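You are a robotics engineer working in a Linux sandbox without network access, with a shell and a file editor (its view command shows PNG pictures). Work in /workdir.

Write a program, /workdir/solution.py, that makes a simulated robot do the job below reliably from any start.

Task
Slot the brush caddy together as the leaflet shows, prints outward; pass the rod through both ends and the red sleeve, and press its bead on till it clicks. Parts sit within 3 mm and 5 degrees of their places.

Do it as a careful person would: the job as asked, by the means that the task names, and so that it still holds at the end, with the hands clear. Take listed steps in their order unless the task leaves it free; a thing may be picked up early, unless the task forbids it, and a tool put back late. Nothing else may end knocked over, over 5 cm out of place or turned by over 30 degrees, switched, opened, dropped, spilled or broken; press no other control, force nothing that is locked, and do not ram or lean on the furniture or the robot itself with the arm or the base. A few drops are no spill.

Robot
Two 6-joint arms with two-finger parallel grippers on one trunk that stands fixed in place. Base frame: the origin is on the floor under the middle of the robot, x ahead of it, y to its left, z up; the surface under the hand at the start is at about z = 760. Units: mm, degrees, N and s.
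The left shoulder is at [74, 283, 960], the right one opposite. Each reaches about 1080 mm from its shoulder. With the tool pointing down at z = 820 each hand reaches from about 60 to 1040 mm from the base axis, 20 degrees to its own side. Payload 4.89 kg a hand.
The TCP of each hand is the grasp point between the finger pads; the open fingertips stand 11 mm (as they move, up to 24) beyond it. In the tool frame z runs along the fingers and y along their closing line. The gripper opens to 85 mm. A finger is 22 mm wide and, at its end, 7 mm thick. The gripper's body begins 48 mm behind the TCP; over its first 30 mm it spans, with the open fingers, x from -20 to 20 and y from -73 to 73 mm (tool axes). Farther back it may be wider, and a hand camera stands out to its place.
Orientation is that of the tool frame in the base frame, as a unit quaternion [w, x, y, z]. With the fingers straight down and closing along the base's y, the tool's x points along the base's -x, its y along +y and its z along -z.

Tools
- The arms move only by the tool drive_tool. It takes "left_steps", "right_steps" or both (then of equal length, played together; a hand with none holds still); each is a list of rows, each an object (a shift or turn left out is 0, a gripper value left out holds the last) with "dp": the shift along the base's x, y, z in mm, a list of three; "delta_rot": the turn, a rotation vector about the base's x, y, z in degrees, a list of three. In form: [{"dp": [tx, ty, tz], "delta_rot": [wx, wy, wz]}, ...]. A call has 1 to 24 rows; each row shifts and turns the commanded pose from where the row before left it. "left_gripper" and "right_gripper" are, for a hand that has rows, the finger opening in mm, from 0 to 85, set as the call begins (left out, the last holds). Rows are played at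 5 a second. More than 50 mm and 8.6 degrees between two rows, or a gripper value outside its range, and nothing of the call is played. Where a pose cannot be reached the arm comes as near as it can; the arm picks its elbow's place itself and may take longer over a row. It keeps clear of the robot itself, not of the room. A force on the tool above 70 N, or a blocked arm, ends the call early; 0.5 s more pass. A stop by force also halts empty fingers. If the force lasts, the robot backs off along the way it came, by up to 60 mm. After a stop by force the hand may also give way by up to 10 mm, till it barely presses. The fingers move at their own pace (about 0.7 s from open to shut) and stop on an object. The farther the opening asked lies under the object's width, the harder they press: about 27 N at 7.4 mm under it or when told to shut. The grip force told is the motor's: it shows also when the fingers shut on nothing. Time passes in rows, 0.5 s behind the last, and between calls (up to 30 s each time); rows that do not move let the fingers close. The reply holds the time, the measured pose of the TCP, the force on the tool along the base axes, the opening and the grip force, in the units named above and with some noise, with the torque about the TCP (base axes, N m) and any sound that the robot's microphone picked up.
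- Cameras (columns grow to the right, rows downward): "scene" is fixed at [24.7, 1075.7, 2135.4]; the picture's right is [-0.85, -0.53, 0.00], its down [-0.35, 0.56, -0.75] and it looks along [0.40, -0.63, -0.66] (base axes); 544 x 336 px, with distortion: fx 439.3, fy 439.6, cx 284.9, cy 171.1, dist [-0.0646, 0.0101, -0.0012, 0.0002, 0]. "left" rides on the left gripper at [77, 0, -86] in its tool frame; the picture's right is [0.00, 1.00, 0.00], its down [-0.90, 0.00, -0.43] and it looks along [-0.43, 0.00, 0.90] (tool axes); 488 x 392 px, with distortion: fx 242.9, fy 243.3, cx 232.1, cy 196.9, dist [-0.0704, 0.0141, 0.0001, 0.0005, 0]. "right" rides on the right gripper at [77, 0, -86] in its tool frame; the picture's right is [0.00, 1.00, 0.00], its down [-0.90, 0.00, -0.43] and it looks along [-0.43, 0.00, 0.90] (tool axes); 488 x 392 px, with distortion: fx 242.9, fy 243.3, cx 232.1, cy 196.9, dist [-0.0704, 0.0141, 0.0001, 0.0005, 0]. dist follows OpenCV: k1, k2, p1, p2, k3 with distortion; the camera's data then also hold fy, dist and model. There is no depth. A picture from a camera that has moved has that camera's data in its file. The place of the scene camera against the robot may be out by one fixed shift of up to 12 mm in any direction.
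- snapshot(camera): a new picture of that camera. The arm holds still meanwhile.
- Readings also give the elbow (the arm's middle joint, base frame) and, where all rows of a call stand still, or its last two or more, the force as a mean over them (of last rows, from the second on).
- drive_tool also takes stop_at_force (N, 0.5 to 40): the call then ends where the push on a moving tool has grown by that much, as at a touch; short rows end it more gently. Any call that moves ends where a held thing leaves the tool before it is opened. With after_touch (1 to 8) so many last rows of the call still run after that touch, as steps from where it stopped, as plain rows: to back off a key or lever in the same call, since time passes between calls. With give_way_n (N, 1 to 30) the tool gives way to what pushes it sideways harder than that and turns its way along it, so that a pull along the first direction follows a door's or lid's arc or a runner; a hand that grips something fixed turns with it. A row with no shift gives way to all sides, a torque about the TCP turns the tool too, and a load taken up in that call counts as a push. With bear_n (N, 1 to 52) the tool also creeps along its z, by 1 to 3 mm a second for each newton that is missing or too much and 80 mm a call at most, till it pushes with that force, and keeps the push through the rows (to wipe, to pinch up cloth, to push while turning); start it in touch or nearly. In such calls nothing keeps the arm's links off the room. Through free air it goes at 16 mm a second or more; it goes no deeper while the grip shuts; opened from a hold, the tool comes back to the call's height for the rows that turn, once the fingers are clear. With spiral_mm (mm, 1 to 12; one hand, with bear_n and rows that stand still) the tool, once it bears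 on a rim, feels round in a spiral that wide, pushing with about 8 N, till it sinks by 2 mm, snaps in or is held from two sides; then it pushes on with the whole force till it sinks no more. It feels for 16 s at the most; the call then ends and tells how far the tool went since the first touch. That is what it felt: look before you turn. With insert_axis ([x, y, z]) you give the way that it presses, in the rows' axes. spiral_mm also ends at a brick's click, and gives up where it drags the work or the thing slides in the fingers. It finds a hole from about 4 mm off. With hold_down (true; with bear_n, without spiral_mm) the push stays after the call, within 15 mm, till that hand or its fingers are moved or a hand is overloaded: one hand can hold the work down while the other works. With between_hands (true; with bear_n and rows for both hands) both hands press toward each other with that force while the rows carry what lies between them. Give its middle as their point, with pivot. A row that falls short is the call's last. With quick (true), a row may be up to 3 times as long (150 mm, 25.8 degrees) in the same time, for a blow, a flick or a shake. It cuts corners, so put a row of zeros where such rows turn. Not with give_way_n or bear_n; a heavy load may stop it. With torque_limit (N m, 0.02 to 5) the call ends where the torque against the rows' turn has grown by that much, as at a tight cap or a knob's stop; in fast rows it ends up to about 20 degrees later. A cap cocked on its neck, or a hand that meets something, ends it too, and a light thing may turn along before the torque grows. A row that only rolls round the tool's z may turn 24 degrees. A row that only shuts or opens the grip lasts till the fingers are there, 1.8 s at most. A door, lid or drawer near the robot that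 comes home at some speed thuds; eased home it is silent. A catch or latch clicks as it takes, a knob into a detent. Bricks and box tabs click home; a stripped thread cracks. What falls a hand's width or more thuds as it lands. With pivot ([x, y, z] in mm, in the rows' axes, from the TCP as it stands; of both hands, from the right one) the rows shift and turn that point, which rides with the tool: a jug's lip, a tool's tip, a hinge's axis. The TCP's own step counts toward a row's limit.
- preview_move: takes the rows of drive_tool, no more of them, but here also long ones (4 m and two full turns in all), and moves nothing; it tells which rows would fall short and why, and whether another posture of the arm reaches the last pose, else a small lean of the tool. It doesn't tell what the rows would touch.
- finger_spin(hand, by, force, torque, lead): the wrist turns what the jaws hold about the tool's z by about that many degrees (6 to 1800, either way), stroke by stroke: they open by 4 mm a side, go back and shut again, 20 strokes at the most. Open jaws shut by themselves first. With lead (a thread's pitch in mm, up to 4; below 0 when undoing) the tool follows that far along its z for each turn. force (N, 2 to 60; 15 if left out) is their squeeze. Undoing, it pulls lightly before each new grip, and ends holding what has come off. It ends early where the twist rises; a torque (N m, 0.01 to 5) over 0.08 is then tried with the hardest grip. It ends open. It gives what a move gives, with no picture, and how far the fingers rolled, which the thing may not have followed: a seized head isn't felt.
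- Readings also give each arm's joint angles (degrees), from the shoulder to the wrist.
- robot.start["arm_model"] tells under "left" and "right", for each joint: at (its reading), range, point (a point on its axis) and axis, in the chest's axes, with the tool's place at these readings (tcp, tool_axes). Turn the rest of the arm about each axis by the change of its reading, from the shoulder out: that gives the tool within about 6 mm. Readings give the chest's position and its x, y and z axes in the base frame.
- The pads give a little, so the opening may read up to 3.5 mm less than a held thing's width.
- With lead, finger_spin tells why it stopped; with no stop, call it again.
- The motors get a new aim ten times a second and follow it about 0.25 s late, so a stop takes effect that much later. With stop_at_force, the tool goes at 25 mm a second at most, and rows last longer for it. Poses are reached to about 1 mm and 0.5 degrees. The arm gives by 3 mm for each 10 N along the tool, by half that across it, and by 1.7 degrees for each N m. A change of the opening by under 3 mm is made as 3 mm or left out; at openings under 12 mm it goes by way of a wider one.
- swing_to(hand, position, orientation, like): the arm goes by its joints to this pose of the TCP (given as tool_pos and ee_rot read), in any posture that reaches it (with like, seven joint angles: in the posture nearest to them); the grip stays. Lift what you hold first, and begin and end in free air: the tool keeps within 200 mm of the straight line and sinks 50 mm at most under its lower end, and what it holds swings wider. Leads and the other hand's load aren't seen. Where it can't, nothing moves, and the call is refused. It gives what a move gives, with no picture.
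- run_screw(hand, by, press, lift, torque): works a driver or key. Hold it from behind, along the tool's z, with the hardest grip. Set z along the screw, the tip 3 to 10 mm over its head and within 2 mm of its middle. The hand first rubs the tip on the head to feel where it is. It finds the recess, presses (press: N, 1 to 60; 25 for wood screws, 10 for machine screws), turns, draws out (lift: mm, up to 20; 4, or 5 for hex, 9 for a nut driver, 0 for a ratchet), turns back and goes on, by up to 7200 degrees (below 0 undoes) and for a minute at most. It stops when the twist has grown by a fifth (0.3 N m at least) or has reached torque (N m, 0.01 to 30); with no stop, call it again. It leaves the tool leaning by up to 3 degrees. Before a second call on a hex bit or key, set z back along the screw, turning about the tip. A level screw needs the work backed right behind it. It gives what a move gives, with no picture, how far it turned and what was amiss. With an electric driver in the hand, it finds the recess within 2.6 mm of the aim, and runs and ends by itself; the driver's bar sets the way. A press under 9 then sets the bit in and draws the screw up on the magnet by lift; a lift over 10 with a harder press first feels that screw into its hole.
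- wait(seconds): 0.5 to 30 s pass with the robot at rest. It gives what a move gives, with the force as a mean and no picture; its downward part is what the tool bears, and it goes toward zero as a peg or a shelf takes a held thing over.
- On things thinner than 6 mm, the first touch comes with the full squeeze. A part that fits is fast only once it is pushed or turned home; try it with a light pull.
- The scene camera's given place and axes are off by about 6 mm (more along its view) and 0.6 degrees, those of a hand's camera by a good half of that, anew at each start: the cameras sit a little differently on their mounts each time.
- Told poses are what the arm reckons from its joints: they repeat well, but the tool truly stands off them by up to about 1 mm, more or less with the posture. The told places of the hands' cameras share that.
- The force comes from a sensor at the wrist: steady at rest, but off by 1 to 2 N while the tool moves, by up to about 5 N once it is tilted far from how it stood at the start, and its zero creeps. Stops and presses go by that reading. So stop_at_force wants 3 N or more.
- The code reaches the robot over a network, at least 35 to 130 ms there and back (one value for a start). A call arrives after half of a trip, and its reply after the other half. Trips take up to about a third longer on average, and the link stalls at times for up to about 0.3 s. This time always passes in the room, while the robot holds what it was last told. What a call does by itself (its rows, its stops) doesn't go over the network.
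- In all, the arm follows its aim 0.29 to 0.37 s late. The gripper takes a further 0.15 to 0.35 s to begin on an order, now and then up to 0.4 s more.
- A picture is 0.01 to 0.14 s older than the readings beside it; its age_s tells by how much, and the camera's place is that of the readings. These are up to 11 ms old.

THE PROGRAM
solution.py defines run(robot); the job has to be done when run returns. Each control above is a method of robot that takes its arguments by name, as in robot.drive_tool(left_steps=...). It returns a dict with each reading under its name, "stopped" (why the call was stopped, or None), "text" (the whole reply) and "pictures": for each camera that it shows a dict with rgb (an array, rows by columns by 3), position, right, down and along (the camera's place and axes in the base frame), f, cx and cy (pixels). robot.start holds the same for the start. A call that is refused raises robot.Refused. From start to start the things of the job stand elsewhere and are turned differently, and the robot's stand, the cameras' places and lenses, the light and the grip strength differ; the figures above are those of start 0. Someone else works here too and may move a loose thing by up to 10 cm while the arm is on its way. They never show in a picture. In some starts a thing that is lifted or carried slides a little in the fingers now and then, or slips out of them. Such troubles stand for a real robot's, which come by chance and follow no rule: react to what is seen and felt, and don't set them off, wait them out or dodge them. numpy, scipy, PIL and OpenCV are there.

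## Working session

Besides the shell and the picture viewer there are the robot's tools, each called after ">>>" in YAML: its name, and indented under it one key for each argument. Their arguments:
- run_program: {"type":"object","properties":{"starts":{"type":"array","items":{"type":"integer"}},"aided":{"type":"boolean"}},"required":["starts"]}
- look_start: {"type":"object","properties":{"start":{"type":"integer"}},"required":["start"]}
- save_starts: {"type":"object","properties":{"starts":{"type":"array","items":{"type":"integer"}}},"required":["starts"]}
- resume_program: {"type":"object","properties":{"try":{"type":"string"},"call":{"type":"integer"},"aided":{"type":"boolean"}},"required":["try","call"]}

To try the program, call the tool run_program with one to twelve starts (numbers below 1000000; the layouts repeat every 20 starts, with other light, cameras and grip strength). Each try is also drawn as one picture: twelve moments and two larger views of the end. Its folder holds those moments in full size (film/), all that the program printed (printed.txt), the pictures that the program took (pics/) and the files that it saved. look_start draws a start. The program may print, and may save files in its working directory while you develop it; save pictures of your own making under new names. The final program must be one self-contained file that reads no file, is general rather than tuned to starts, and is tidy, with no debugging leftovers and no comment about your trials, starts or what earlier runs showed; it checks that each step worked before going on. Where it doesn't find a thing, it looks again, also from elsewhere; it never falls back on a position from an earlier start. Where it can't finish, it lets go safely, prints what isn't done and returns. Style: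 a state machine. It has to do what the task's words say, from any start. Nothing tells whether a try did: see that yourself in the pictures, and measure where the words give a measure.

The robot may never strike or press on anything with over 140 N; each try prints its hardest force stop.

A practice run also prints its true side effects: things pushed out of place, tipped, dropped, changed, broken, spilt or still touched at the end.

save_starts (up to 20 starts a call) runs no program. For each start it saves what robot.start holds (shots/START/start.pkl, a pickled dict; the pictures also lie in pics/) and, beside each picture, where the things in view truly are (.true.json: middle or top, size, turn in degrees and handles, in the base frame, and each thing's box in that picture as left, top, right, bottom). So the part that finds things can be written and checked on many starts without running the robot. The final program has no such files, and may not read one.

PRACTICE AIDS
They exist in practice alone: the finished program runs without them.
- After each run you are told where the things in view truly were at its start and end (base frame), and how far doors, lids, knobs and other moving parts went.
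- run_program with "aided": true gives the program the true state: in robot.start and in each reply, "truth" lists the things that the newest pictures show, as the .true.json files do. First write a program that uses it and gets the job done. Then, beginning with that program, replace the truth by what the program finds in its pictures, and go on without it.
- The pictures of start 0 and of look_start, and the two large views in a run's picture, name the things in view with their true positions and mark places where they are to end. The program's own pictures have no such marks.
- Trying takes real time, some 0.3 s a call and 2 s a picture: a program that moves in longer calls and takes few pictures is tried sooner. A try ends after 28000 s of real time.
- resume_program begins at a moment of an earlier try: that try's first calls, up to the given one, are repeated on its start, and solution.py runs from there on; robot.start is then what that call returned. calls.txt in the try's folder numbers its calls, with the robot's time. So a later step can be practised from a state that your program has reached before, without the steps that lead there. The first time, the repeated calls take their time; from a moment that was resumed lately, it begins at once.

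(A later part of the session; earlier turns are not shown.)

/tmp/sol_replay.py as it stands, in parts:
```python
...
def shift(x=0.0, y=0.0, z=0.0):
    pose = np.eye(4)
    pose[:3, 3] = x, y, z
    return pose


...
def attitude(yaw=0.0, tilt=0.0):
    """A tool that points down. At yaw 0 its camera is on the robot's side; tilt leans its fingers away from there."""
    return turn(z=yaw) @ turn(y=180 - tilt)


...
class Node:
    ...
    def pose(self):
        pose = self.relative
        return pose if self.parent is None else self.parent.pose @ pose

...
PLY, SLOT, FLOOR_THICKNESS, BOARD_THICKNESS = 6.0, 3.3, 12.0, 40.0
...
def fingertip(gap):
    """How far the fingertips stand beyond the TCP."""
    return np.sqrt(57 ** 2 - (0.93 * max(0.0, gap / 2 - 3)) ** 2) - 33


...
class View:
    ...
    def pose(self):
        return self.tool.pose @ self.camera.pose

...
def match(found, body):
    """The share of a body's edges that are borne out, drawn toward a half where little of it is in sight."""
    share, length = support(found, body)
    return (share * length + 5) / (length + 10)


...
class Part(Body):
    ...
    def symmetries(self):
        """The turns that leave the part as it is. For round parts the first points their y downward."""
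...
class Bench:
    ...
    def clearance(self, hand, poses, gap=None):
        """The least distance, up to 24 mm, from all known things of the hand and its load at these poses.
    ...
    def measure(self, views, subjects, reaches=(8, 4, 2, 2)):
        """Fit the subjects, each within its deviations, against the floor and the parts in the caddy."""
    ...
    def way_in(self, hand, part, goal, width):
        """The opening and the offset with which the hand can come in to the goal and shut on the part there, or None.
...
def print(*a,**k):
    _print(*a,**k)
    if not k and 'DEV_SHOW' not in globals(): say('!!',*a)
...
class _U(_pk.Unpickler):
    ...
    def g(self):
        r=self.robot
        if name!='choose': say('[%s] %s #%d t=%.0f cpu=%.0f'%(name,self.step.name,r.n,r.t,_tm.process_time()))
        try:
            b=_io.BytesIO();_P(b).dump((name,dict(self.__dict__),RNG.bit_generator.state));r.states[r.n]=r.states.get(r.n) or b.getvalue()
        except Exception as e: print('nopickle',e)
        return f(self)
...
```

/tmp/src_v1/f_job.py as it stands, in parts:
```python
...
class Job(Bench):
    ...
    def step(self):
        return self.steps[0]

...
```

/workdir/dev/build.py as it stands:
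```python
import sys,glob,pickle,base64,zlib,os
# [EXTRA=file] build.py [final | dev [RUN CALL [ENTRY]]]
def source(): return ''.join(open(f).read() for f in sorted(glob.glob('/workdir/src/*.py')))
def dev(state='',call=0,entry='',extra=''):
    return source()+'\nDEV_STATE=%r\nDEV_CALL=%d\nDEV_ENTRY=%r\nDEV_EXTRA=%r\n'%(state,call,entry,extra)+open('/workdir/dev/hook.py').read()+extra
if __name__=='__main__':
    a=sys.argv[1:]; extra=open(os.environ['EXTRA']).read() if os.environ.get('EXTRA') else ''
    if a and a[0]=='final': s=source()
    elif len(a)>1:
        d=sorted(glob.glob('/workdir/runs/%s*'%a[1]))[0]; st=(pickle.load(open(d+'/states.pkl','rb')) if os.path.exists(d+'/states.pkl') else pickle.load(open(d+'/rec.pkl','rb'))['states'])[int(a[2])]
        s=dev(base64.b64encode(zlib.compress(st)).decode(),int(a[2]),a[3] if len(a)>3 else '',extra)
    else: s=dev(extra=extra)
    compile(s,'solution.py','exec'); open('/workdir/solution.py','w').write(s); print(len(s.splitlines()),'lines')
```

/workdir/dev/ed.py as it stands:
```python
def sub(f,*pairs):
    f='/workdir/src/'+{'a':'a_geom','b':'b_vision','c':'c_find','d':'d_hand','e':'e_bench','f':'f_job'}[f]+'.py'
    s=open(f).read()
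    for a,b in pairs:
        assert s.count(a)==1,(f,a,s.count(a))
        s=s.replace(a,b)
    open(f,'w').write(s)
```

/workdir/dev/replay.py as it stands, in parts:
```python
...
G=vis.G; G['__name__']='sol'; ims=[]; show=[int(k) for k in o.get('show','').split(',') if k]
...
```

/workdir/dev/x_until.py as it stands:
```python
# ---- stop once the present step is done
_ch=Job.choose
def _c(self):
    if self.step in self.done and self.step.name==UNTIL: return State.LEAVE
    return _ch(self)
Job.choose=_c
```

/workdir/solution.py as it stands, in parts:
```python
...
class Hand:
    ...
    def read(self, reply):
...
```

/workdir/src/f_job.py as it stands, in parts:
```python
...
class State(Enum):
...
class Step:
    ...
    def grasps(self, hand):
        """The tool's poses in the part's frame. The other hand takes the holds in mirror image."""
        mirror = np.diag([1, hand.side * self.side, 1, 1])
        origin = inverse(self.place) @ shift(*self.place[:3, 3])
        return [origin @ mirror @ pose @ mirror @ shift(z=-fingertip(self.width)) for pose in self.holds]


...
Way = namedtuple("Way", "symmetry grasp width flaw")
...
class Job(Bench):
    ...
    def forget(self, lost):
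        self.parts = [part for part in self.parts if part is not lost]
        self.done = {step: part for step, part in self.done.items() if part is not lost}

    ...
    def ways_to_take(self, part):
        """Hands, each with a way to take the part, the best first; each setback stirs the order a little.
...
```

View /tmp/a.png

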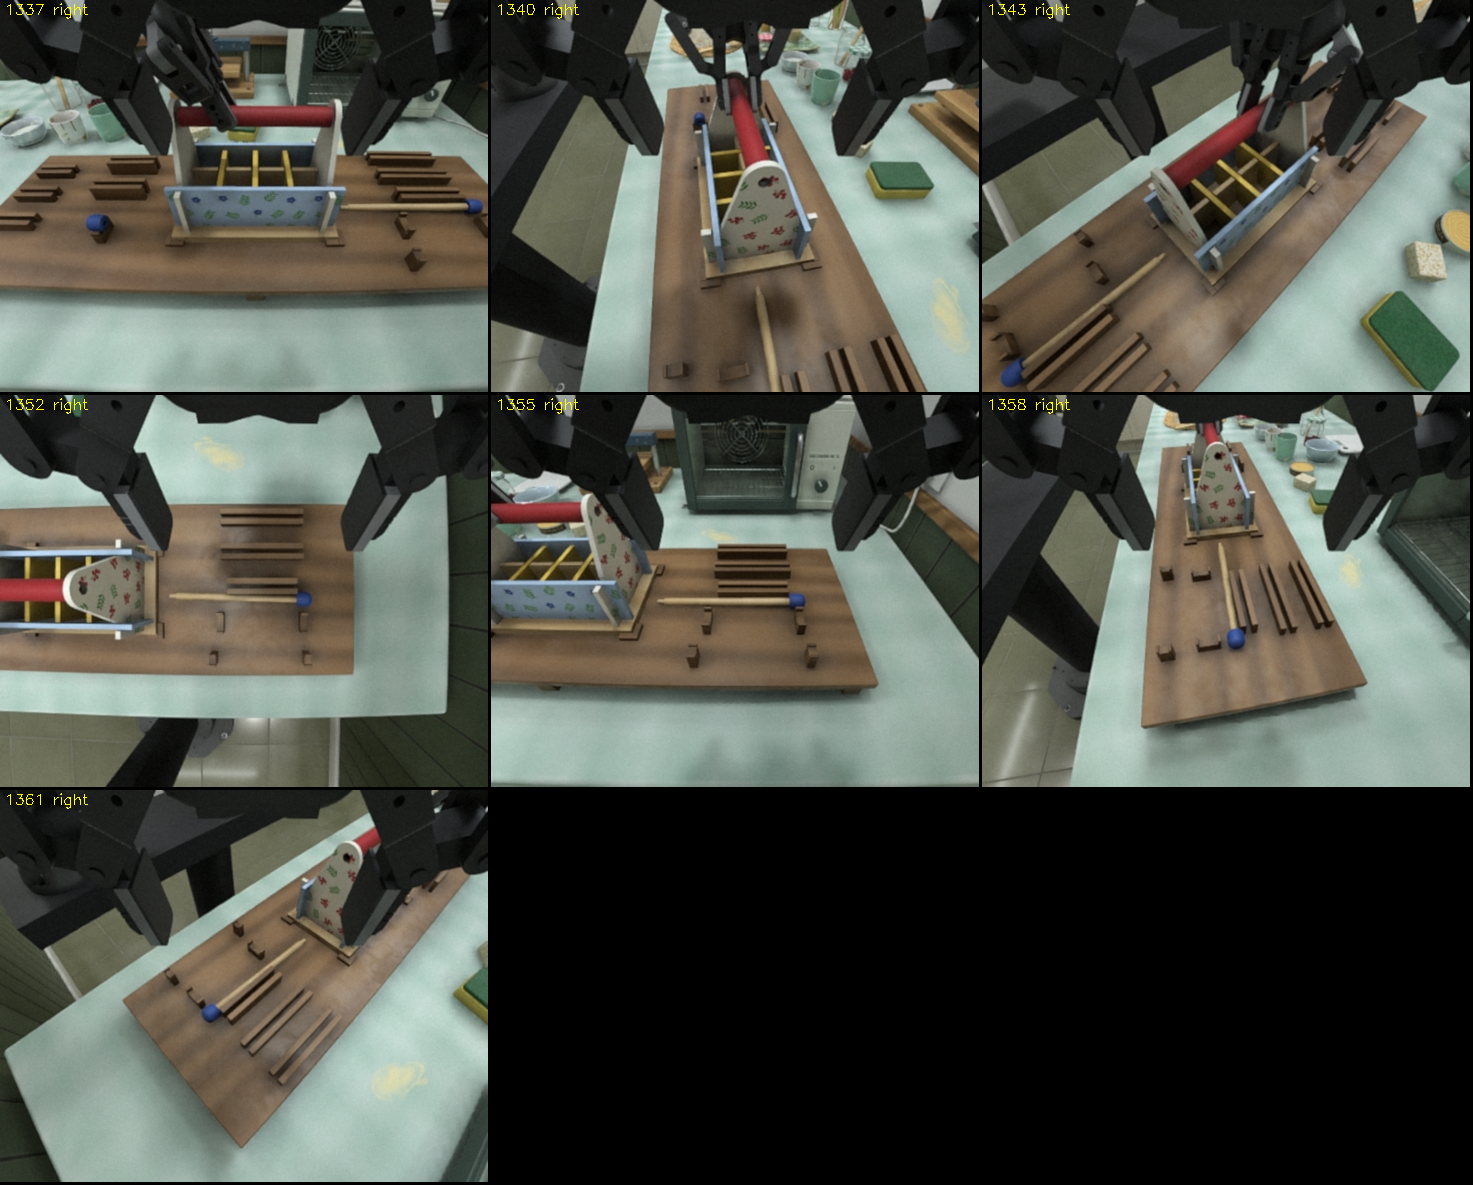

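```bash
cd /workdir && awk '/DROP long/,/DROP side/' runs/038_start2/log.txt | cut -c1-190 | tail -62; awk '/DROP side \[  34/,/DROP side \[  76/' runs/038_start9/log.txt | cut -c1-190 | head -24
```

```text
[pick] long divider #379 t=586 cpu=89
[dislodge] long divider #381 t=600 cpu=96
   feel #385 right [ -0.  -0. -30.] 10N left 0.3 F[-0.8 -0.5 -0.3]
   feel #386 right [ 8.  44.3  0. ] 6N left 9.5 F[-0.6 -2.8 -0.2]
!! Setback in DISLODGE (long divider): the long had to be pushed out of a tight place
[search] long divider #388 t=617 cpu=96
   M32 #443  | floor 0.87/6244
   F long 0.87 0.63 [   6.7 -187.4    8.4] y [ 0.98 -0.18  0.05] z [-0.02  0.2   0.98]
[pick] long divider #443 t=693 cpu=106
   L #447 long d[ 1.3 -0.2  0.2] r[-0.5 -0.2 -0.2] 0.93  (M33 0.93/542 | M34 0.94/542)
   feel #449 right [  2.6  -0.5 -49.9] 6N left 0.2 F[-0.7 -0.8 -0.3]
   GRIP right 56 tips [76. 28. -4.] dir [ 0.  0. -1.] lean [-12.  -0.   0.  79.] gap 56.0
[hand_over] long divider #452 t=715 cpu=107
   L #461 long d[ 1.6  3.  -3.6] r[-0.9 -2.6  1.8] 0.93  (M35 0.30/490 | M36 0.94/741)
   feel #463 left [ 17.8 -30.5 -35.4] 6N left -0.6 F[-1.   0.  -1.2]
   GRIP left 6.0 tips [ 0. 33.  0.] dir [ 0.09 -1.   -0.  ] lean [ -39.  -25.    0. -152.] gap 6.0
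[straighten] long divider #470 t=753 cpu=111
   L #490 end d[-0.2 -0.  -0.2] r[0.2 0.2 0.1] 0.77  (M37 0.81/337 0.74/248 0.67/275 | M38 0.81/337 0.74/247 0.68/275)
   L #490 end d[-0.2  0.2 -5.6] r[-4.9 -0.2 -0.2] 0.78  (M39 0.40/372 0.37/418 0.45/515 | M40 0.79/342 0.79/393 0.75/477)
   L #494 end d[-0.1  0.1 -0.3] r[0.1 0.1 0.1] 0.84  (M41 0.84/249 | M42 0.85/252)
   feel #496 right [ -0.   -4.7 -49.8] 6N left 0.1 F[-0.8 -0.6 -0.4]
   GRIP right 6.0 tips [  0. 108.   0.] dir [ 0. -1.  0.] lean [-5.  0.  0.  0.] gap 6.0
[line_up_plate] long divider #501 t=802 cpu=116
   feel #507 left [  -0.   -0. -135.] 10N left 0.4 F[ 0.7 -0.4  0.5]
   M43 #511  | floor 0.85/527
   L #512 long d[-2.  -3.9 -0.5] r[-0.4 -0.1 -1.7] 0.77  (M44 0.80/344 0.75/312 | M45 0.79/363 0.75/311)
   L #515 long d[ 0.1 -0.1 -0. ] r[ 0.  -0.   0.1] 0.75  (M46 0.73/348 0.78/368 | M47 0.73/348 0.78/366)
[insert_plate] long divider #516 t=826 cpu=120
   feel #517 left [ -0.  -0. -17.] 7N left 12.1 F[ 1.6 -0.4  1.4]
!! Setback in INSERT_PLATE (long divider): it does not go in
[straighten] long divider #518 t=828 cpu=120
   L #536 end d[-0.4 -0.   0.4] r[0.3 0.2 0.4] 0.80  (M48 0.81/340 0.72/248 0.81/273 | M49 0.82/343 0.72/248 0.81/271)
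   L #536 end d[0.  0.4 3.6] r[3.3 0.2 0. ] 0.80  (M50 0.44/371 0.41/363 0.50/529 | M51 0.75/333 0.82/345 0.72/499)
   L #540 end d[ 0.1  0.2 -0.3] r[0.1 0.2 0. ] 0.83  (M52 0.84/254 | M53 0.84/251)
   feel #542 right [  0.    4.9 -49.8] 6N left 0.5 F[-1.1 -0.1 -0.6]
   GRIP right 6.0 tips [  0. 108.   0.] dir [ 0. -1.  0.] lean [ 6. -0.  0.  0.] gap 6.0
[line_up_plate] long divider #547 t=876 cpu=128
   feel #553 left [  -0.   -0. -135.] 10N left -0.4 F[ 0.7 -0.4  1.2]
   M54 #557  | floor 0.86/547
   L #558 long d[-0.1  0.2 -0. ] r[ 0.1  0.  -0.1] 0.75  (M55 0.78/344 0.71/303 | M56 0.78/348 0.71/297)
   L #561 long d[ 0.  -0.3 -0. ] r[ 0.  -0.   0.1] 0.71  (M57 0.67/348 0.76/365 | M58 0.67/348 0.76/365)
[insert_plate] long divider #562 t=900 cpu=132
   feel #563 left [ -0.  -0. -17.] 7N left 9.2 F[1.3 0.2 0.3]
!! Setback in INSERT_PLATE (long divider): it does not go in
[straighten] long divider #564 t=903 cpu=132
   L #582 end d[-0.5  0.   0.3] r[0.2 0.2 0.4] 0.77  (M59 0.79/337 0.71/249 0.74/275 | M60 0.79/337 0.71/249 0.74/275)
   L #582 end d[-0. -0.  0.] r[ 0. -0.  0.] 0.79  (M61 0.74/389 0.82/414 0.74/524 | M62 0.74/389 0.83/414 0.73/521)
[line_up_plate] long divider #582 t=931 cpu=138
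   feel #588 left [  -0.   -0. -135.] 10N left 0.1 F[ 0.7 -0.3  0.5]
   M63 #591  | floor 0.84/525
   L #592 long d[ 0.8 -6.  -0.1] r[ 0.  -0.   0.5] 0.72  (M64 0.73/345 0.72/309 | M65 0.73/345 0.72/309)
   L #595 long d[ 0.1 -0.4  0.1] r[-0.2 -0.   0.1] 0.70  (M66 0.73/336 0.68/374 | M67 0.70/349 0.69/375)
[insert_plate] long divider #596 t=958 cpu=142
   feel #597 left [ -0.  -0. -17.] 7N left 0.6 F[ 1.7 -1.   1.3]
[check_plate] long divider #599 t=963 cpu=142
   L #603 long d[ 0.4 -0.  -0.2] r[-0.3 -0.  -0.1] 0.81  (M68 0.86/498 0.76/402 | M69 0.86/498 0.76/403)
[pick] near side #603 t=964 cpu=143
   L #609 side d[0.1 1.6 0.2] r[-0.1 -0.3 -0.1] 0.98  (M70 0.98/766 | M71 0.98/765)
   feel #611 right [ -0.1   0.  -50. ] 6N left 0.1 F[-0.8 -0.4 -0.6]
   GRIP right 6.0 tips [ 0. 36.  0.] dir [-0. -1. -0.] lean [ 0.  0. -0. 90.] gap 6.0
[line_up_plate] near side #614 t=983 cpu=144
!! DROP side [   6. -130.  197.] #616
!! DROP side [  34. -208.  197.] #413
!! Setback in LINE_UP_PLATE (near side): the side slipped out of the right hand
[search] near side #416 t=654 cpu=98
   M54 #469  | floor 0.84/5544
   F side 0.32 0.86 0.80 [  27.8 -178.    53.1] y [-0.63 -0.25  0.74] z [-0.77  0.32 -0.55]
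[pick] near side #469 t=726 cpu=109
   L #474 side d[-0.4  0.9  0.2] r[-0.2 -0.1  0.6] 0.95  (M55 0.95/966 | M56 0.95/956)
   feel #476 right [ 25.3 -10.6 -41.8] 6N left 0.4 F[ 2.9 -0.1 -2.7]
   GRIP right 6.0 tips [ 0. 36.  0.] dir [-0. -1. -0.] lean [ 15. -39.   0.  76.] gap 5.9
[straighten] near side #479 t=751 cpu=109
   #481 stopped: stopped in row 11 (right hand): the held thing left the tool; the commanded pose is now the measured one
!! Setback in STRAIGHTEN (near side): the side slipped out of the right hand
[search] near side #481 t=754 cpu=110
   M57 #534  | floor 0.89/5532
   F side 0.93 0.84 [  17.6 -249.6   16.6] y [ 0.8  -0.58 -0.12] z [0.15 0.   0.99]
[pick] near side #534 t=824 cpu=120
   L #537 side d[0.3 0.3 0.5] r[ 0.3 -0.1 -0.1] 0.94  (M58 0.95/697 | M59 0.95/697)
   feel #539 right [ -5.    3.6 -49.6] 6N left 0.2 F[ 0.5 -1.2  1.1]
   GRIP right 64 tips [44. 32. -4.] dir [ 0.  0. -1.] lean [-0.  9.  0. 54.] gap 64.0
[hand_over] near side #542 t=847 cpu=121
   L #550 side d[-0.4  1.  -1.7] r[-1.5  0.  -0.6] 0.86  (M60 0.86/739 | M61 0.87/734)
   feel #552 left [ 17.8 -30.6 -35.3] 6N left 0.0 F[-0.3  1.3 -0.2]
   GRIP left 6.0 tips [ 0. 36.  0.] dir [ 0. -1. -0.] lean [-40. -23.   0.  30.] gap 5.9
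[straighten] near side #559 t=878 cpu=124
```

```bash
cd /workdir && grep -n "grasps(\|\.width\|hold(" src/f_job.py | cut -c1-160 && PYTHONPATH=dev python - <<'E'
from ed import sub
sub('c',('np.array([-244, -500, TABLE_LEVEL - CELL]), np.array([248, 500, 164])','np.array([-244, -500, TABLE_LEVEL - CELL]), np.array([248, 620, 164])'))
sub('f',
('''        for swing, least_share in ((0, 0.6), (-35, 0.5)):
''','''        for swing, far_left, least_share in ((0, 250, 0.6), (-35, 350, 0.5)):
'''),
('(self.left, 250), (self.right, -250)','(self.left, far_left), (self.right, -250)'),
('''            seen = self.measure(views, {}, (4, 2))
            for part in [part for part in self.parts if part.parent is self.caddy and match(seen, part) < 0.4]:
                print(f"The {part.kind} is no longer in its place.")
                self.forget(part)
''','''            self.measure(views, {}, (4, 2))
'''),
('(4, 0, 10), (5, -7, 25)','(4, 0, 10), (2, 0, 20), (5, -7, 25)'),
('(-5, -1, 4))','(-5, -1, 1))'),
('gap=0) > 1.5 and','gap=0) > 1 and'),
('''def hold(x, y, z, yaw, tilt=0.0, depth=0.0):
    """The fingertips' pose, from the origin of a part's place."""
    return shift(x, y, z) @ attitude(yaw, tilt) @ shift(z=depth)
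''','''def hold(x, y, z, yaw, tilt=0.0, depth=0.0, width=PLY):
    """The tool's pose, from the origin of a part's place, with its fingertips that deep beyond a point where the part
    is that wide."""
    return shift(x, y, z) @ attitude(yaw, tilt) @ shift(z=depth - fingertip(width)), width
'''),
('''holds, width, when_held, when_in=None):
        self.name, self.kind, self.place, self.side, self.holds = name, kind, place, side, holds
        self.width, self.when_held, self.when_in = width, when_held, when_in
''','''holds, when_held, when_in=None):
        self.name, self.kind, self.place, self.side = name, kind, place, side
        (self.holds, self.widths), self.when_held, self.when_in = zip(*holds), when_held, when_in
'''),
('mirror @ pose @ mirror @ shift(z=-fingertip(self.width)) for','mirror @ pose @ mirror for'),
('holds, PLY, State.LINE_UP_PLATE','holds, State.LINE_UP_PLATE'),
('''              [hold(0, 30, 0, -90, 25, 12.5), hold(0, 30, 0, -90, 25, 5), hold(0, 21, 0, -90, 0, 7)],
              22, State.HOLD_SLEEVE)''','''              [hold(0, y, 0, -90, tilt, depth, 22) for y, tilt, depth in ((30, 25, 12.5), (30, 25, 5), (21, 0, 7))],
              State.HOLD_SLEEVE)'''),
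('''           [hold(0, 70, 0, 90, 30, 13), hold(0, 70, 0, 90, 15, 4.5)], 10, State.THREAD_ROD, State.PUSH_ROD)''',
'''           [hold(0, 70, 0, 90, 30, 13, 10), hold(0, 70, 0, 90, 15, 4.5, 10), hold(0, 35, 0, 90, 0, 5, 10),
            hold(0, 0, 0, 90, 0, 8, 22)], State.THREAD_ROD, State.PUSH_ROD)'''),
('tilt, 2.2) for tilt in (0, 25, 45)], 22, State','tilt, 2.2, 22) for tilt in (0, 25, 45)], State'),
('''        return [Way(symmetry, grasp, self.step.width, 100 * rank)
                for rank, grasp in enumerate(self.step.grasps(hand)) for symmetry in part.symmetries()]''',
'''        return [Way(symmetry, grasp, self.step.widths[rank], 100 * rank)
                for rank, grasp in enumerate(self.step.grasps(hand)) for symmetry in part.symmetries()]'''),
)
E
grep -n "\.width\b" src/*.py | cut -c1-150;  grep -n "#1217" runs/038_start6/log.txt | head -3; grep -n "#1277\|#1274" runs/038_start4/log.txt | head
```

```text
31:def hold(x, y, z, yaw, tilt=0.0, depth=0.0):
44:        self.width, self.when_held, self.when_in = width, when_held, when_in
46:    def grasps(self, hand):
50:        return [origin @ mirror @ pose @ mirror @ shift(z=-fingertip(self.width)) for pose in self.holds]
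66:END_HOLDS = [hold(0, 0, 108, 0)]
67:SIDE_HOLDS = [hold(0, 0, z, 90) for z in (36, 50)]
68:OUTER_SHORT_HOLDS = [hold(-14, 0, 44, 0, 38)]
72:              [hold(0, 30, 0, -90, 25, 12.5), hold(0, 30, 0, -90, 25, 5), hold(0, 21, 0, -90, 0, 7)],
75:           [hold(0, 70, 0, 90, 30, 13), hold(0, 70, 0, 90, 15, 4.5)], 10, State.THREAD_ROD, State.PUSH_ROD)
77:            [hold(0, 3, 0, -90, tilt, 2.2) for tilt in (0, 25, 45)], 22, State.OFFER_BEAD)
81:    PlateStep("long divider", "long", frame(Y, Z), RIGHT, [hold(0, 0, 33, 90, -5)], 16, ALONG, skew=22),
85:    PlateStep("middle short divider", "short", frame(X, Z), LEFT, [hold(-22, 0, 34, 0)], 70, ACROSS),
146:    return all(Body(shape, pose).distance(apply(taking @ shift(z=-back), open_hand(way.width))).min() > room
147:               for back in (0, 15, 30) for shape, pose in hand_shapes(held.width))
299:        if min(max(difference(inverse(self.part.relative), grasp)) for grasp in step.grasps(self.hand)) < 14:
307:        return [Way(symmetry, grasp, self.step.width, 100 * rank)
308:                for rank, grasp in enumerate(self.step.grasps(hand)) for symmetry in part.symmetries()]
330:                if self.try_grip(hand, part, way.grasp, way.width):
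370:                   and plate.shape.distance(apply(way.grasp, open_hand(way.width))).min() > 3)
410:            if leans and self.try_grip(hand, plate, step.grasps(hand)[0], PLY):
465:        holding = self.placed(step) @ step.grasps(hand)[0]
src/f_job.py:148:    return all(Body(shape, pose).distance(apply(taking @ shift(z=-back), open_hand(way.width))).min() > room
src/f_job.py:149:               for back in (0, 15, 30) for shape, pose in hand_shapes(held.width))
src/f_job.py:329:                if self.try_grip(hand, part, way.grasp, way.width):
src/f_job.py:369:                   and plate.shape.distance(apply(way.grasp, open_hand(way.width))).min() > 3)
290:   M157 #1217  | floor 0.83/2541
292:[pick] rod #1217 t=1922 cpu=289
294:[search] rod #1217 t=1922 cpu=289
279:!! DROP sleeve [-15. -86. 173.] #1274
281:[search] sleeve #1277 t=2141 cpu=293
```

```bash
cd /workdir && (echo "UNTIL='rod'"; cat dev/x_until.py; sed -n '/^_tg=/,$p' dev/x_drop.py) > /tmp/x.py; EXTRA=/tmp/x.py python dev/build.py dev 038_start6 1217
```

```text
2058 lines
```

>>> resume_program:
  try: "038_start6"
  call: 1217

```text
start 6: the program ran to its end; ended at 2317 s after 242 calls; force stops 0; side effects: none; picture: runs/039_start6/film.png
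truly, at the start (base frame, mm): berry end panel middle [650.0, 125.0, 878.0], turned -90.0 degrees; berry end panel middle [590.0, 125.0, 878.0], turned -90.0 degrees; long divider middle [575.0, -340.0, 833.0], turned -90.0 degrees; flower side panel middle [675.0, -340.0, 832.0], turned -90.0 degrees; flower side panel middle [625.0, -340.0, 832.0], turned -90.0 degrees; short divider middle [640.0, 260.0, 828.0], turned -90.0 degrees; short divider middle [585.0, 260.0, 828.0], turned -90.0 degrees; short divider middle [530.0, 260.0, 828.0], turned -90.0 degrees; handle sleeve middle [522.0, -340.0, 825.0], turned 5.0 degrees; handle rod middle [469.0, -336.0, 827.0], turned 180.0 degrees; handle bead middle [515.0, 122.0, 825.0], turned 91.0 degrees; caddy floor middle [570.0, -80.0, 806.0], turned -90.0 degrees; caddy work board middle [570.0, -80.0, 793.0], turned -90.0 degrees; drying box door middle [901.0, -326.0, 887.0], turned to 0.0 degrees (shut 0.0, open 110.0); felt block middle [825.0, 55.0, 774.0], turned -55.0 degrees
truly, at the end (base frame, mm): berry end panel middle [570.0, -165.0, 879.0], turned 0.0 degrees; berry end panel middle [570.0, 5.0, 879.0], turned 180.0 degrees; long divider middle [569.0, -80.0, 834.0], turned -90.0 degrees; flower side panel middle [615.0, -80.0, 844.0], turned 90.0 degrees; flower side panel middle [525.0, -80.0, 844.0], turned -90.0 degrees; short divider middle [569.0, -122.0, 840.0], turned 1.0 degrees; short divider middle [569.0, -80.0, 840.0], turned 0.0 degrees; short divider middle [569.0, -38.0, 840.0], turned 180.0 degrees; handle sleeve middle [493.0, -224.0, 816.0], turned -130.0 degrees; handle rod middle [558.0, -308.0, 808.0], turned -180.0 degrees; handle bead middle [515.0, 121.0, 825.0],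 turned -90.0 degrees; caddy floor middle [570.0, -80.0, 806.0], turned -90.0 degrees; mixing cup middle [832.0, 258.0, 795.0], turned -90.0 degrees; caddy work board middle [570.0, -80.0, 793.0], turned -90.0 degrees; drying box plug middle [820.0, -698.0, 920.0], turned 180.0 degrees; paint cup middle [820.0, 350.0, 790.0], turned -90.0 degrees
truly, parts that move: drying box door turns from 0 (shut) to 110 (open) degrees: 0 at the start, 0 to 0 on the way, 0 at the end
Setback in PICK (rod): the rod lies where the fingers cannot get at it
Setback in DISLODGE (rod): the rod had to be pushed out of a tight place
Setback in DISLODGE (rod): the rod had to be pushed out of a tight place
Setback in DISLODGE (rod): the rod had to be pushed out of a tight place
Setback in DISLODGE (rod): the rod had to be pushed out of a tight place
Setback in DISLODGE (rod): the rod had to be pushed out of a tight place
Setback in DISLODGE (rod): the rod had to be pushed out of a tight place
Not done: rod, bead
END #1459 t=2317 cpu=91
```

```bash
cd /workdir && head -30 runs/039_start6/log.txt | cut -c1-200; (echo "UNTIL='near side'"; cat dev/x_until.py; sed -n '/^_tg=/,$p' dev/x_drop.py) > /tmp/x.py; EXTRA=/tmp/x.py python dev/build.py dev 038_start2 619
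```

```text
[pick] rod #1217 t=0 cpu=3
!! Setback in PICK (rod): the rod lies where the fingers cannot get at it
[search] rod #1217 t=0 cpu=4
   #1227 right hand would fall short: row 3, 4, 5, 6 (row 3: joint 3 at its end (1 is at the shoulder); short by 4.0 mm and 2.0 degrees; no clear posture reach
   #1228 right hand would fall short: row 5, 6, 7, 8 (row 5: the arm would meet the other arm; short by 21.0 mm and 9.0 degrees; no clear posture reaches the l
   #1229 right hand would fall short: row 5, 6 (row 5: the arm would meet the other arm; short by 19.0 mm and 7.0 degrees; another posture of the arm reaches t
   #1230 right hand would fall short: row 7, 8 (row 7: the arm would meet the other arm; short by 54.0 mm and 24.0 degrees; another posture of the arm reaches 
   #1231 right hand would fall short: row 3, 4, 5, 6, 7 (row 3: the arm would meet the other arm; short by 13.0 mm and 6.0 degrees; no clear posture reaches th
   #1232 right hand would fall short: row 5, 6, 7, 8, 9 (row 5: the arm would meet the other arm; short by 66.0 mm and 33.0 degrees; no clear posture reaches t
   M1 #1248  | floor 0.83/2539
   F rod 0.77 [ -18.4 -229.    -3. ] y [0.04 0.03 1.  ] z [-0.05  1.   -0.03]
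[pick] rod #1248 t=1966 cpu=19
[dislodge] rod #1248 t=1966 cpu=19
   feel #1252 right [ -0.  -0. -45.] 10N left 0.7 F[-1.  -1.  -0.7]
   feel #1253 right [-2.4 44.9  0. ] 6N left 37.2 F[-1.3 -2.1 -1. ]
!! Setback in DISLODGE (rod): the rod had to be pushed out of a tight place
[search] rod #1255 t=1981 cpu=19
   #1266 right hand would fall short: row 3, 4, 5, 6 (row 3: the arm would meet the other arm; short by 5.0 mm and 2.0 degrees; no clear posture reaches the la
   #1267 right hand would fall short: row 5, 6, 7, 8 (row 5: the arm would meet the other arm; short by 21.0 mm and 9.0 degrees; no clear posture reaches the l
   #1268 right hand would fall short: row 5, 6 (row 5: the arm would meet the other arm; short by 19.0 mm and 7.0 degrees; another posture of the arm reaches t
   #1269 right hand would fall short: row 7, 8 (row 7: the arm would meet the other arm; short by 55.0 mm and 24.0 degrees; another posture of the arm reaches 
   #1270 right hand would fall short: row 3, 4, 5, 6, 7 (row 3: the arm would meet the other arm; short by 13.0 mm and 6.0 degrees; no clear posture reaches th
   #1271 right hand would fall short: row 5, 6, 7, 8, 9 (row 5: the arm would meet the other arm; short by 67.0 mm and 34.0 degrees; no clear posture reaches t
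   M2 #1287  | floor 0.84/2541
   F rod 0.76 [ -15.5 -227.4   -3.3] y [0.02 0.03 1.  ] z [-0.02  1.   -0.03]
[pick] rod #1287 t=2027 cpu=33
[dislodge] rod #1287 t=2027 cpu=33
   feel #1291 right [ -0.  -0. -45.] 10N left -0.1 F[ 0.2 -1.4 -0.4]
   feel #1292 right [-0.7 45.   0. ] 6N left 38.4 F[-0.6 -2.3 -1.9]
!! Setback in DISLODGE (rod): the rod had to be pushed out of a tight place
2058 lines
```

>>> resume_program:
  try: "038_start2"
  call: 619

```text
start 2: the program ran to its end; ended at 1185 s after 121 calls; force stops 0; side effects: none; picture: runs/040_start2/film.png
truly, at the start (base frame, mm): berry end panel middle [650.0, 175.0, 878.0], turned -90.0 degrees; berry end panel middle [590.0, 175.0, 878.0], turned -90.0 degrees; long divider middle [575.0, -290.0, 833.0], turned -90.0 degrees; flower side panel middle [675.0, -290.0, 832.0], turned -90.0 degrees; flower side panel middle [625.0, -290.0, 832.0], turned -90.0 degrees; short divider middle [640.0, 310.0, 828.0], turned -90.0 degrees; short divider middle [585.0, 310.0, 828.0], turned -90.0 degrees; short divider middle [530.0, 310.0, 828.0], turned -90.0 degrees; handle sleeve middle [522.0, -290.0, 825.0], turned 5.0 degrees; handle rod middle [469.0, -286.0, 827.0], turned -180.0 degrees; handle bead middle [515.0, 172.0, 825.0], turned 91.0 degrees; drying box plug middle [820.0, -648.0, 920.0], turned -180.0 degrees; drying box knob middle [894.0, -454.0, 840.0], turned to -35.0 degrees (shut -35.0, open 35.0); drying box door middle [901.0, -276.0, 887.0], turned to 0.0 degrees (shut 0.0, open 110.0); mixing cup middle [832.0, 308.0, 795.0], turned -90.0 degrees; leaflet middle [1030.0, -315.0, 1133.0], turned -90.0 degrees
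truly, at the end (base frame, mm): berry end panel middle [570.0, -115.0, 879.0], turned 0.0 degrees; berry end panel middle [570.0, 55.0, 879.0], turned 180.0 degrees; long divider middle [569.0, -29.0, 834.0], turned -90.0 degrees; flower side panel middle [675.0, -290.0, 832.0], turned -90.0 degrees; flower side panel middle [524.0, -29.0, 844.0], turned -90.0 degrees; short divider middle [640.0, 310.0, 828.0], turned -90.0 degrees; short divider middle [585.0, 310.0, 828.0], turned -90.0 degrees; short divider middle [530.0, 310.0, 828.0], turned -90.0 degrees; handle sleeve middle [523.0, -291.0, 825.0], turned -27.0 degrees; handle rod middle [469.0, -285.0, 827.0], turned -180.0 degrees; handle bead middle [515.0, 172.0, 825.0], turned 91.0 degrees; drying box door middle [901.0, -276.0, 887.0], turned to 0.0 degrees (shut 0.0, open 110.0); caddy floor middle [570.0, -30.0, 806.0], turned -90.0 degrees; mixing cup middle [832.0, 308.0, 795.0], turned -90.0 degrees; caddy work board middle [570.0, -30.0, 793.0], turned -90.0 degrees; paint cup middle [820.0, 400.0, 790.0], turned -90.0 degrees
truly, parts that move: drying box knob turns from -35 (shut) to 35 (open) degrees: -35 at the start, -35 to -35 on the way, -35 at the end; drying box door turns from 0 (shut) to 110 (open) degrees: 0 at the start, 0 to 0 on the way, 0 at the end
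Not done: far side, left short divider, middle short divider, right short divider, sleeve, rod, bead
END #740 t=1185 cpu=28
```

```bash
uptime; ps aux --sort=-%cpu | head -5 | cut -c1-160; free -m; df -h /workdir | tail -1; du -sh /workdir/runs
```

```text
 06:26:13 up 16:33,  0 users,  load average: 0.01, 0.03, 0.00
USER       PID %CPU %MEM    VSZ   RSS TTY      STAT START   TIME COMMAND
root         1  0.4  0.3  66052 14044 ?        S<Ll Dec25   4:00 /process_api --firecracker-init --addr 0.0.0.0:2024 --max-ws-buffer-size 32768 --block-local-co
root      9774  0.1  0.0      0     0 ?        I    05:21   0:06 [kdamond.0]
root      9830  0.0  0.0      0     0 ?        I    06:25   0:00 [kworker/1:0-cgroup_pidlist_destroy]
               total        used        free      shared  buff/cache   available
Mem:            3984         344        3652          13         223        3639
Swap:              0           0           0
/dev/vda        252G  9.5G   72G  12% /
7.9G	/workdir/runs
```

```bash
cd /workdir && cat > /tmp/post.py <<'E'
job=G['JOB']; g=G; rod=job.part; hand=job.right
for hand,way in job.ways_to_take(rod):
    goal=rod.pose@way.symmetry@way.grasp
    c=job.clearance(hand,[goal],way.width)
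    if c>-4: print(way.width,way.flaw,g['lean_and_yaw'](goal).round(),round(c,1),job.way_in(hand,rod,goal,way.width))
for r in job.racks: print(g['apply'](g['inverse'](job.caddy.pose),r.pose[:3,3]).round(),r.shape.low,r.shape.high)
print(g['apply'](g['inverse'](job.caddy.pose)@rod.pose,[[0,0,0],[0,0,198]]))
E
cat > /tmp/pre.py <<'E'
def _p(self):
    globals()['JOB']=self; raise SystemExit
Job.pick=_p
_r0=run
def run(r):
    try: _r0(r)
    except SystemExit: pass
E
OMP_NUM_THREADS=1 python dev/replay.py 038_start6 from=1217 pre=/tmp/pre.py post=/tmp/post.py | cut -c1-200
```

```text
END #1217 t=0 cpu=1Traceback (most recent call last):
  File "/workdir/dev/replay.py", line 32, in <module>
    if 'post' in o: exec(open(o['post']).read(),G)
                    ~~~~^^^^^^^^^^^^^^^^^^^^^^^^^^
  File "<string>", line 1, in <module>
NameError: name 'G' is not defined
```

```bash
cd /workdir && sed -i "s/job=G\['JOB'\]; g=G;/g=globals(); job=JOB;/" /tmp/post.py && OMP_NUM_THREADS=1 python dev/replay.py 038_start6 from=1217 pre=/tmp/pre.py post=/tmp/post.py | cut -c1-200
```

```text
END #1217 t=0 cpu=1
10 100 [ 18. -43.   0. 100.] -2.2 None
10 200 [  0. -30.   0.  93.] -3.4 None
10 200 [  1. -45.   0.  94.] -2.2 None
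22 300 [-2. 15.  0. 93.] -2.9 None
22 300 [-3. 30.  0. 93.] -3.3 None
[ 80. 205. -13.] [-40.   0. -11.] [40. 25. 11.]
[ 20. 205. -13.] [-40.   0. -11.] [40. 25. 11.]
[ 105. -260.  -11.] [-60.   0. -11.] [60. 18. 11.]
[  55. -259.  -11.] [-60.   0. -11.] [60. 18. 11.]
[ 15. 339. -13.] [-30.   0. -11.] [30. 15. 11.]
[ 70. 339. -14.] [-30.   0. -11.] [30. 15. 11.]
[-40. 339. -13.] [-30.   0. -11.] [30. 15. 11.]
[ -48. -259.  -11.] [-61.   0. -15.] [61. 20. 15.]
[-100. -255.  -11.] [-75.   0. -11.] [75. 20. 11.]
[-55. 202. -13.] [ -6.   0. -15.] [ 6. 20. 15.]
[   5. -259.  -11.] [-50.   0. -11.] [50. 22. 11.]
[[ -13.23 -322.57    0.13]
 [ -24.1  -124.98   -6.4 ]]
```

```bash
cd /workdir && python dev/build.py final && awk 'length>120' solution.py | wc -l && python - <<'E'
import ast,re,collections
s=open('solution.py').read(); t=ast.parse(s)
names=collections.Counter(re.findall(r'[A-Za-z_]\w*',s))
defs=set()
for n in ast.walk(t):
    if isinstance(n,(ast.FunctionDef,ast.ClassDef)): defs.add(n.name)
    if isinstance(n,ast.Name) and isinstance(n.ctx,ast.Store): defs.add(n.id)
    if isinstance(n,ast.Attribute) and isinstance(n.ctx,ast.Store): defs.add(n.attr)
    if isinstance(n,ast.alias): defs.add(n.asname or n.name)
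print([d for d in defs if names[d]<2 and d.upper() not in names])
E
grep -n "def forget" -B16 -A5 solution.py; OMP_NUM_THREADS=1 timeout 500 python dev/mock.py 520 20 VERB=0 | tail -2; head -3 solution.py; cp solution.py /tmp/final_c8a.py
```

```text
1935 lines
0
[]
1477-        undone = [step.name for step in STEPS if step not in self.done]
1478-        print("Not done: " + ", ".join(undone) if undone else "The caddy is together.")
1479-
1480-    def after_setback(self, state, setback):
1481-        if isinstance(setback, Lost):
1482-            self.forget(setback.part)
1483-        self.setbacks[self.step] += 1
1484-        self.jolted = bool(self.done)
1485-        if state is State.LEAVE:
1486-            return State.END
1487-        if self.setbacks[self.step] >= MOST_SETBACKS:
1488-            return State.LEAVE
1489-        if isinstance(setback, FloorLost) and not self.done:
1490-            return State.FIND_FLOOR
1491-        return state if state in (State.FIND_FLOOR, State.CALIBRATE) else State.CHOOSE
1492-
1493:    def forget(self, lost):
1494-        self.parts = [part for part in self.parts if part is not lost]
1495-        self.done = {step: part for step, part in self.done.items() if part is not lost}
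1496-
1497-    @property
1498-    def dither(self):
     no view right (10, 40, 300) 16
The caddy is together.
"""Assemble the brush caddy in the leaflet's order.

Units are mm, degrees and N. A pose is a 4 x 4 matrix. The caddy's frame lies in the middle of the floor's top face,
```

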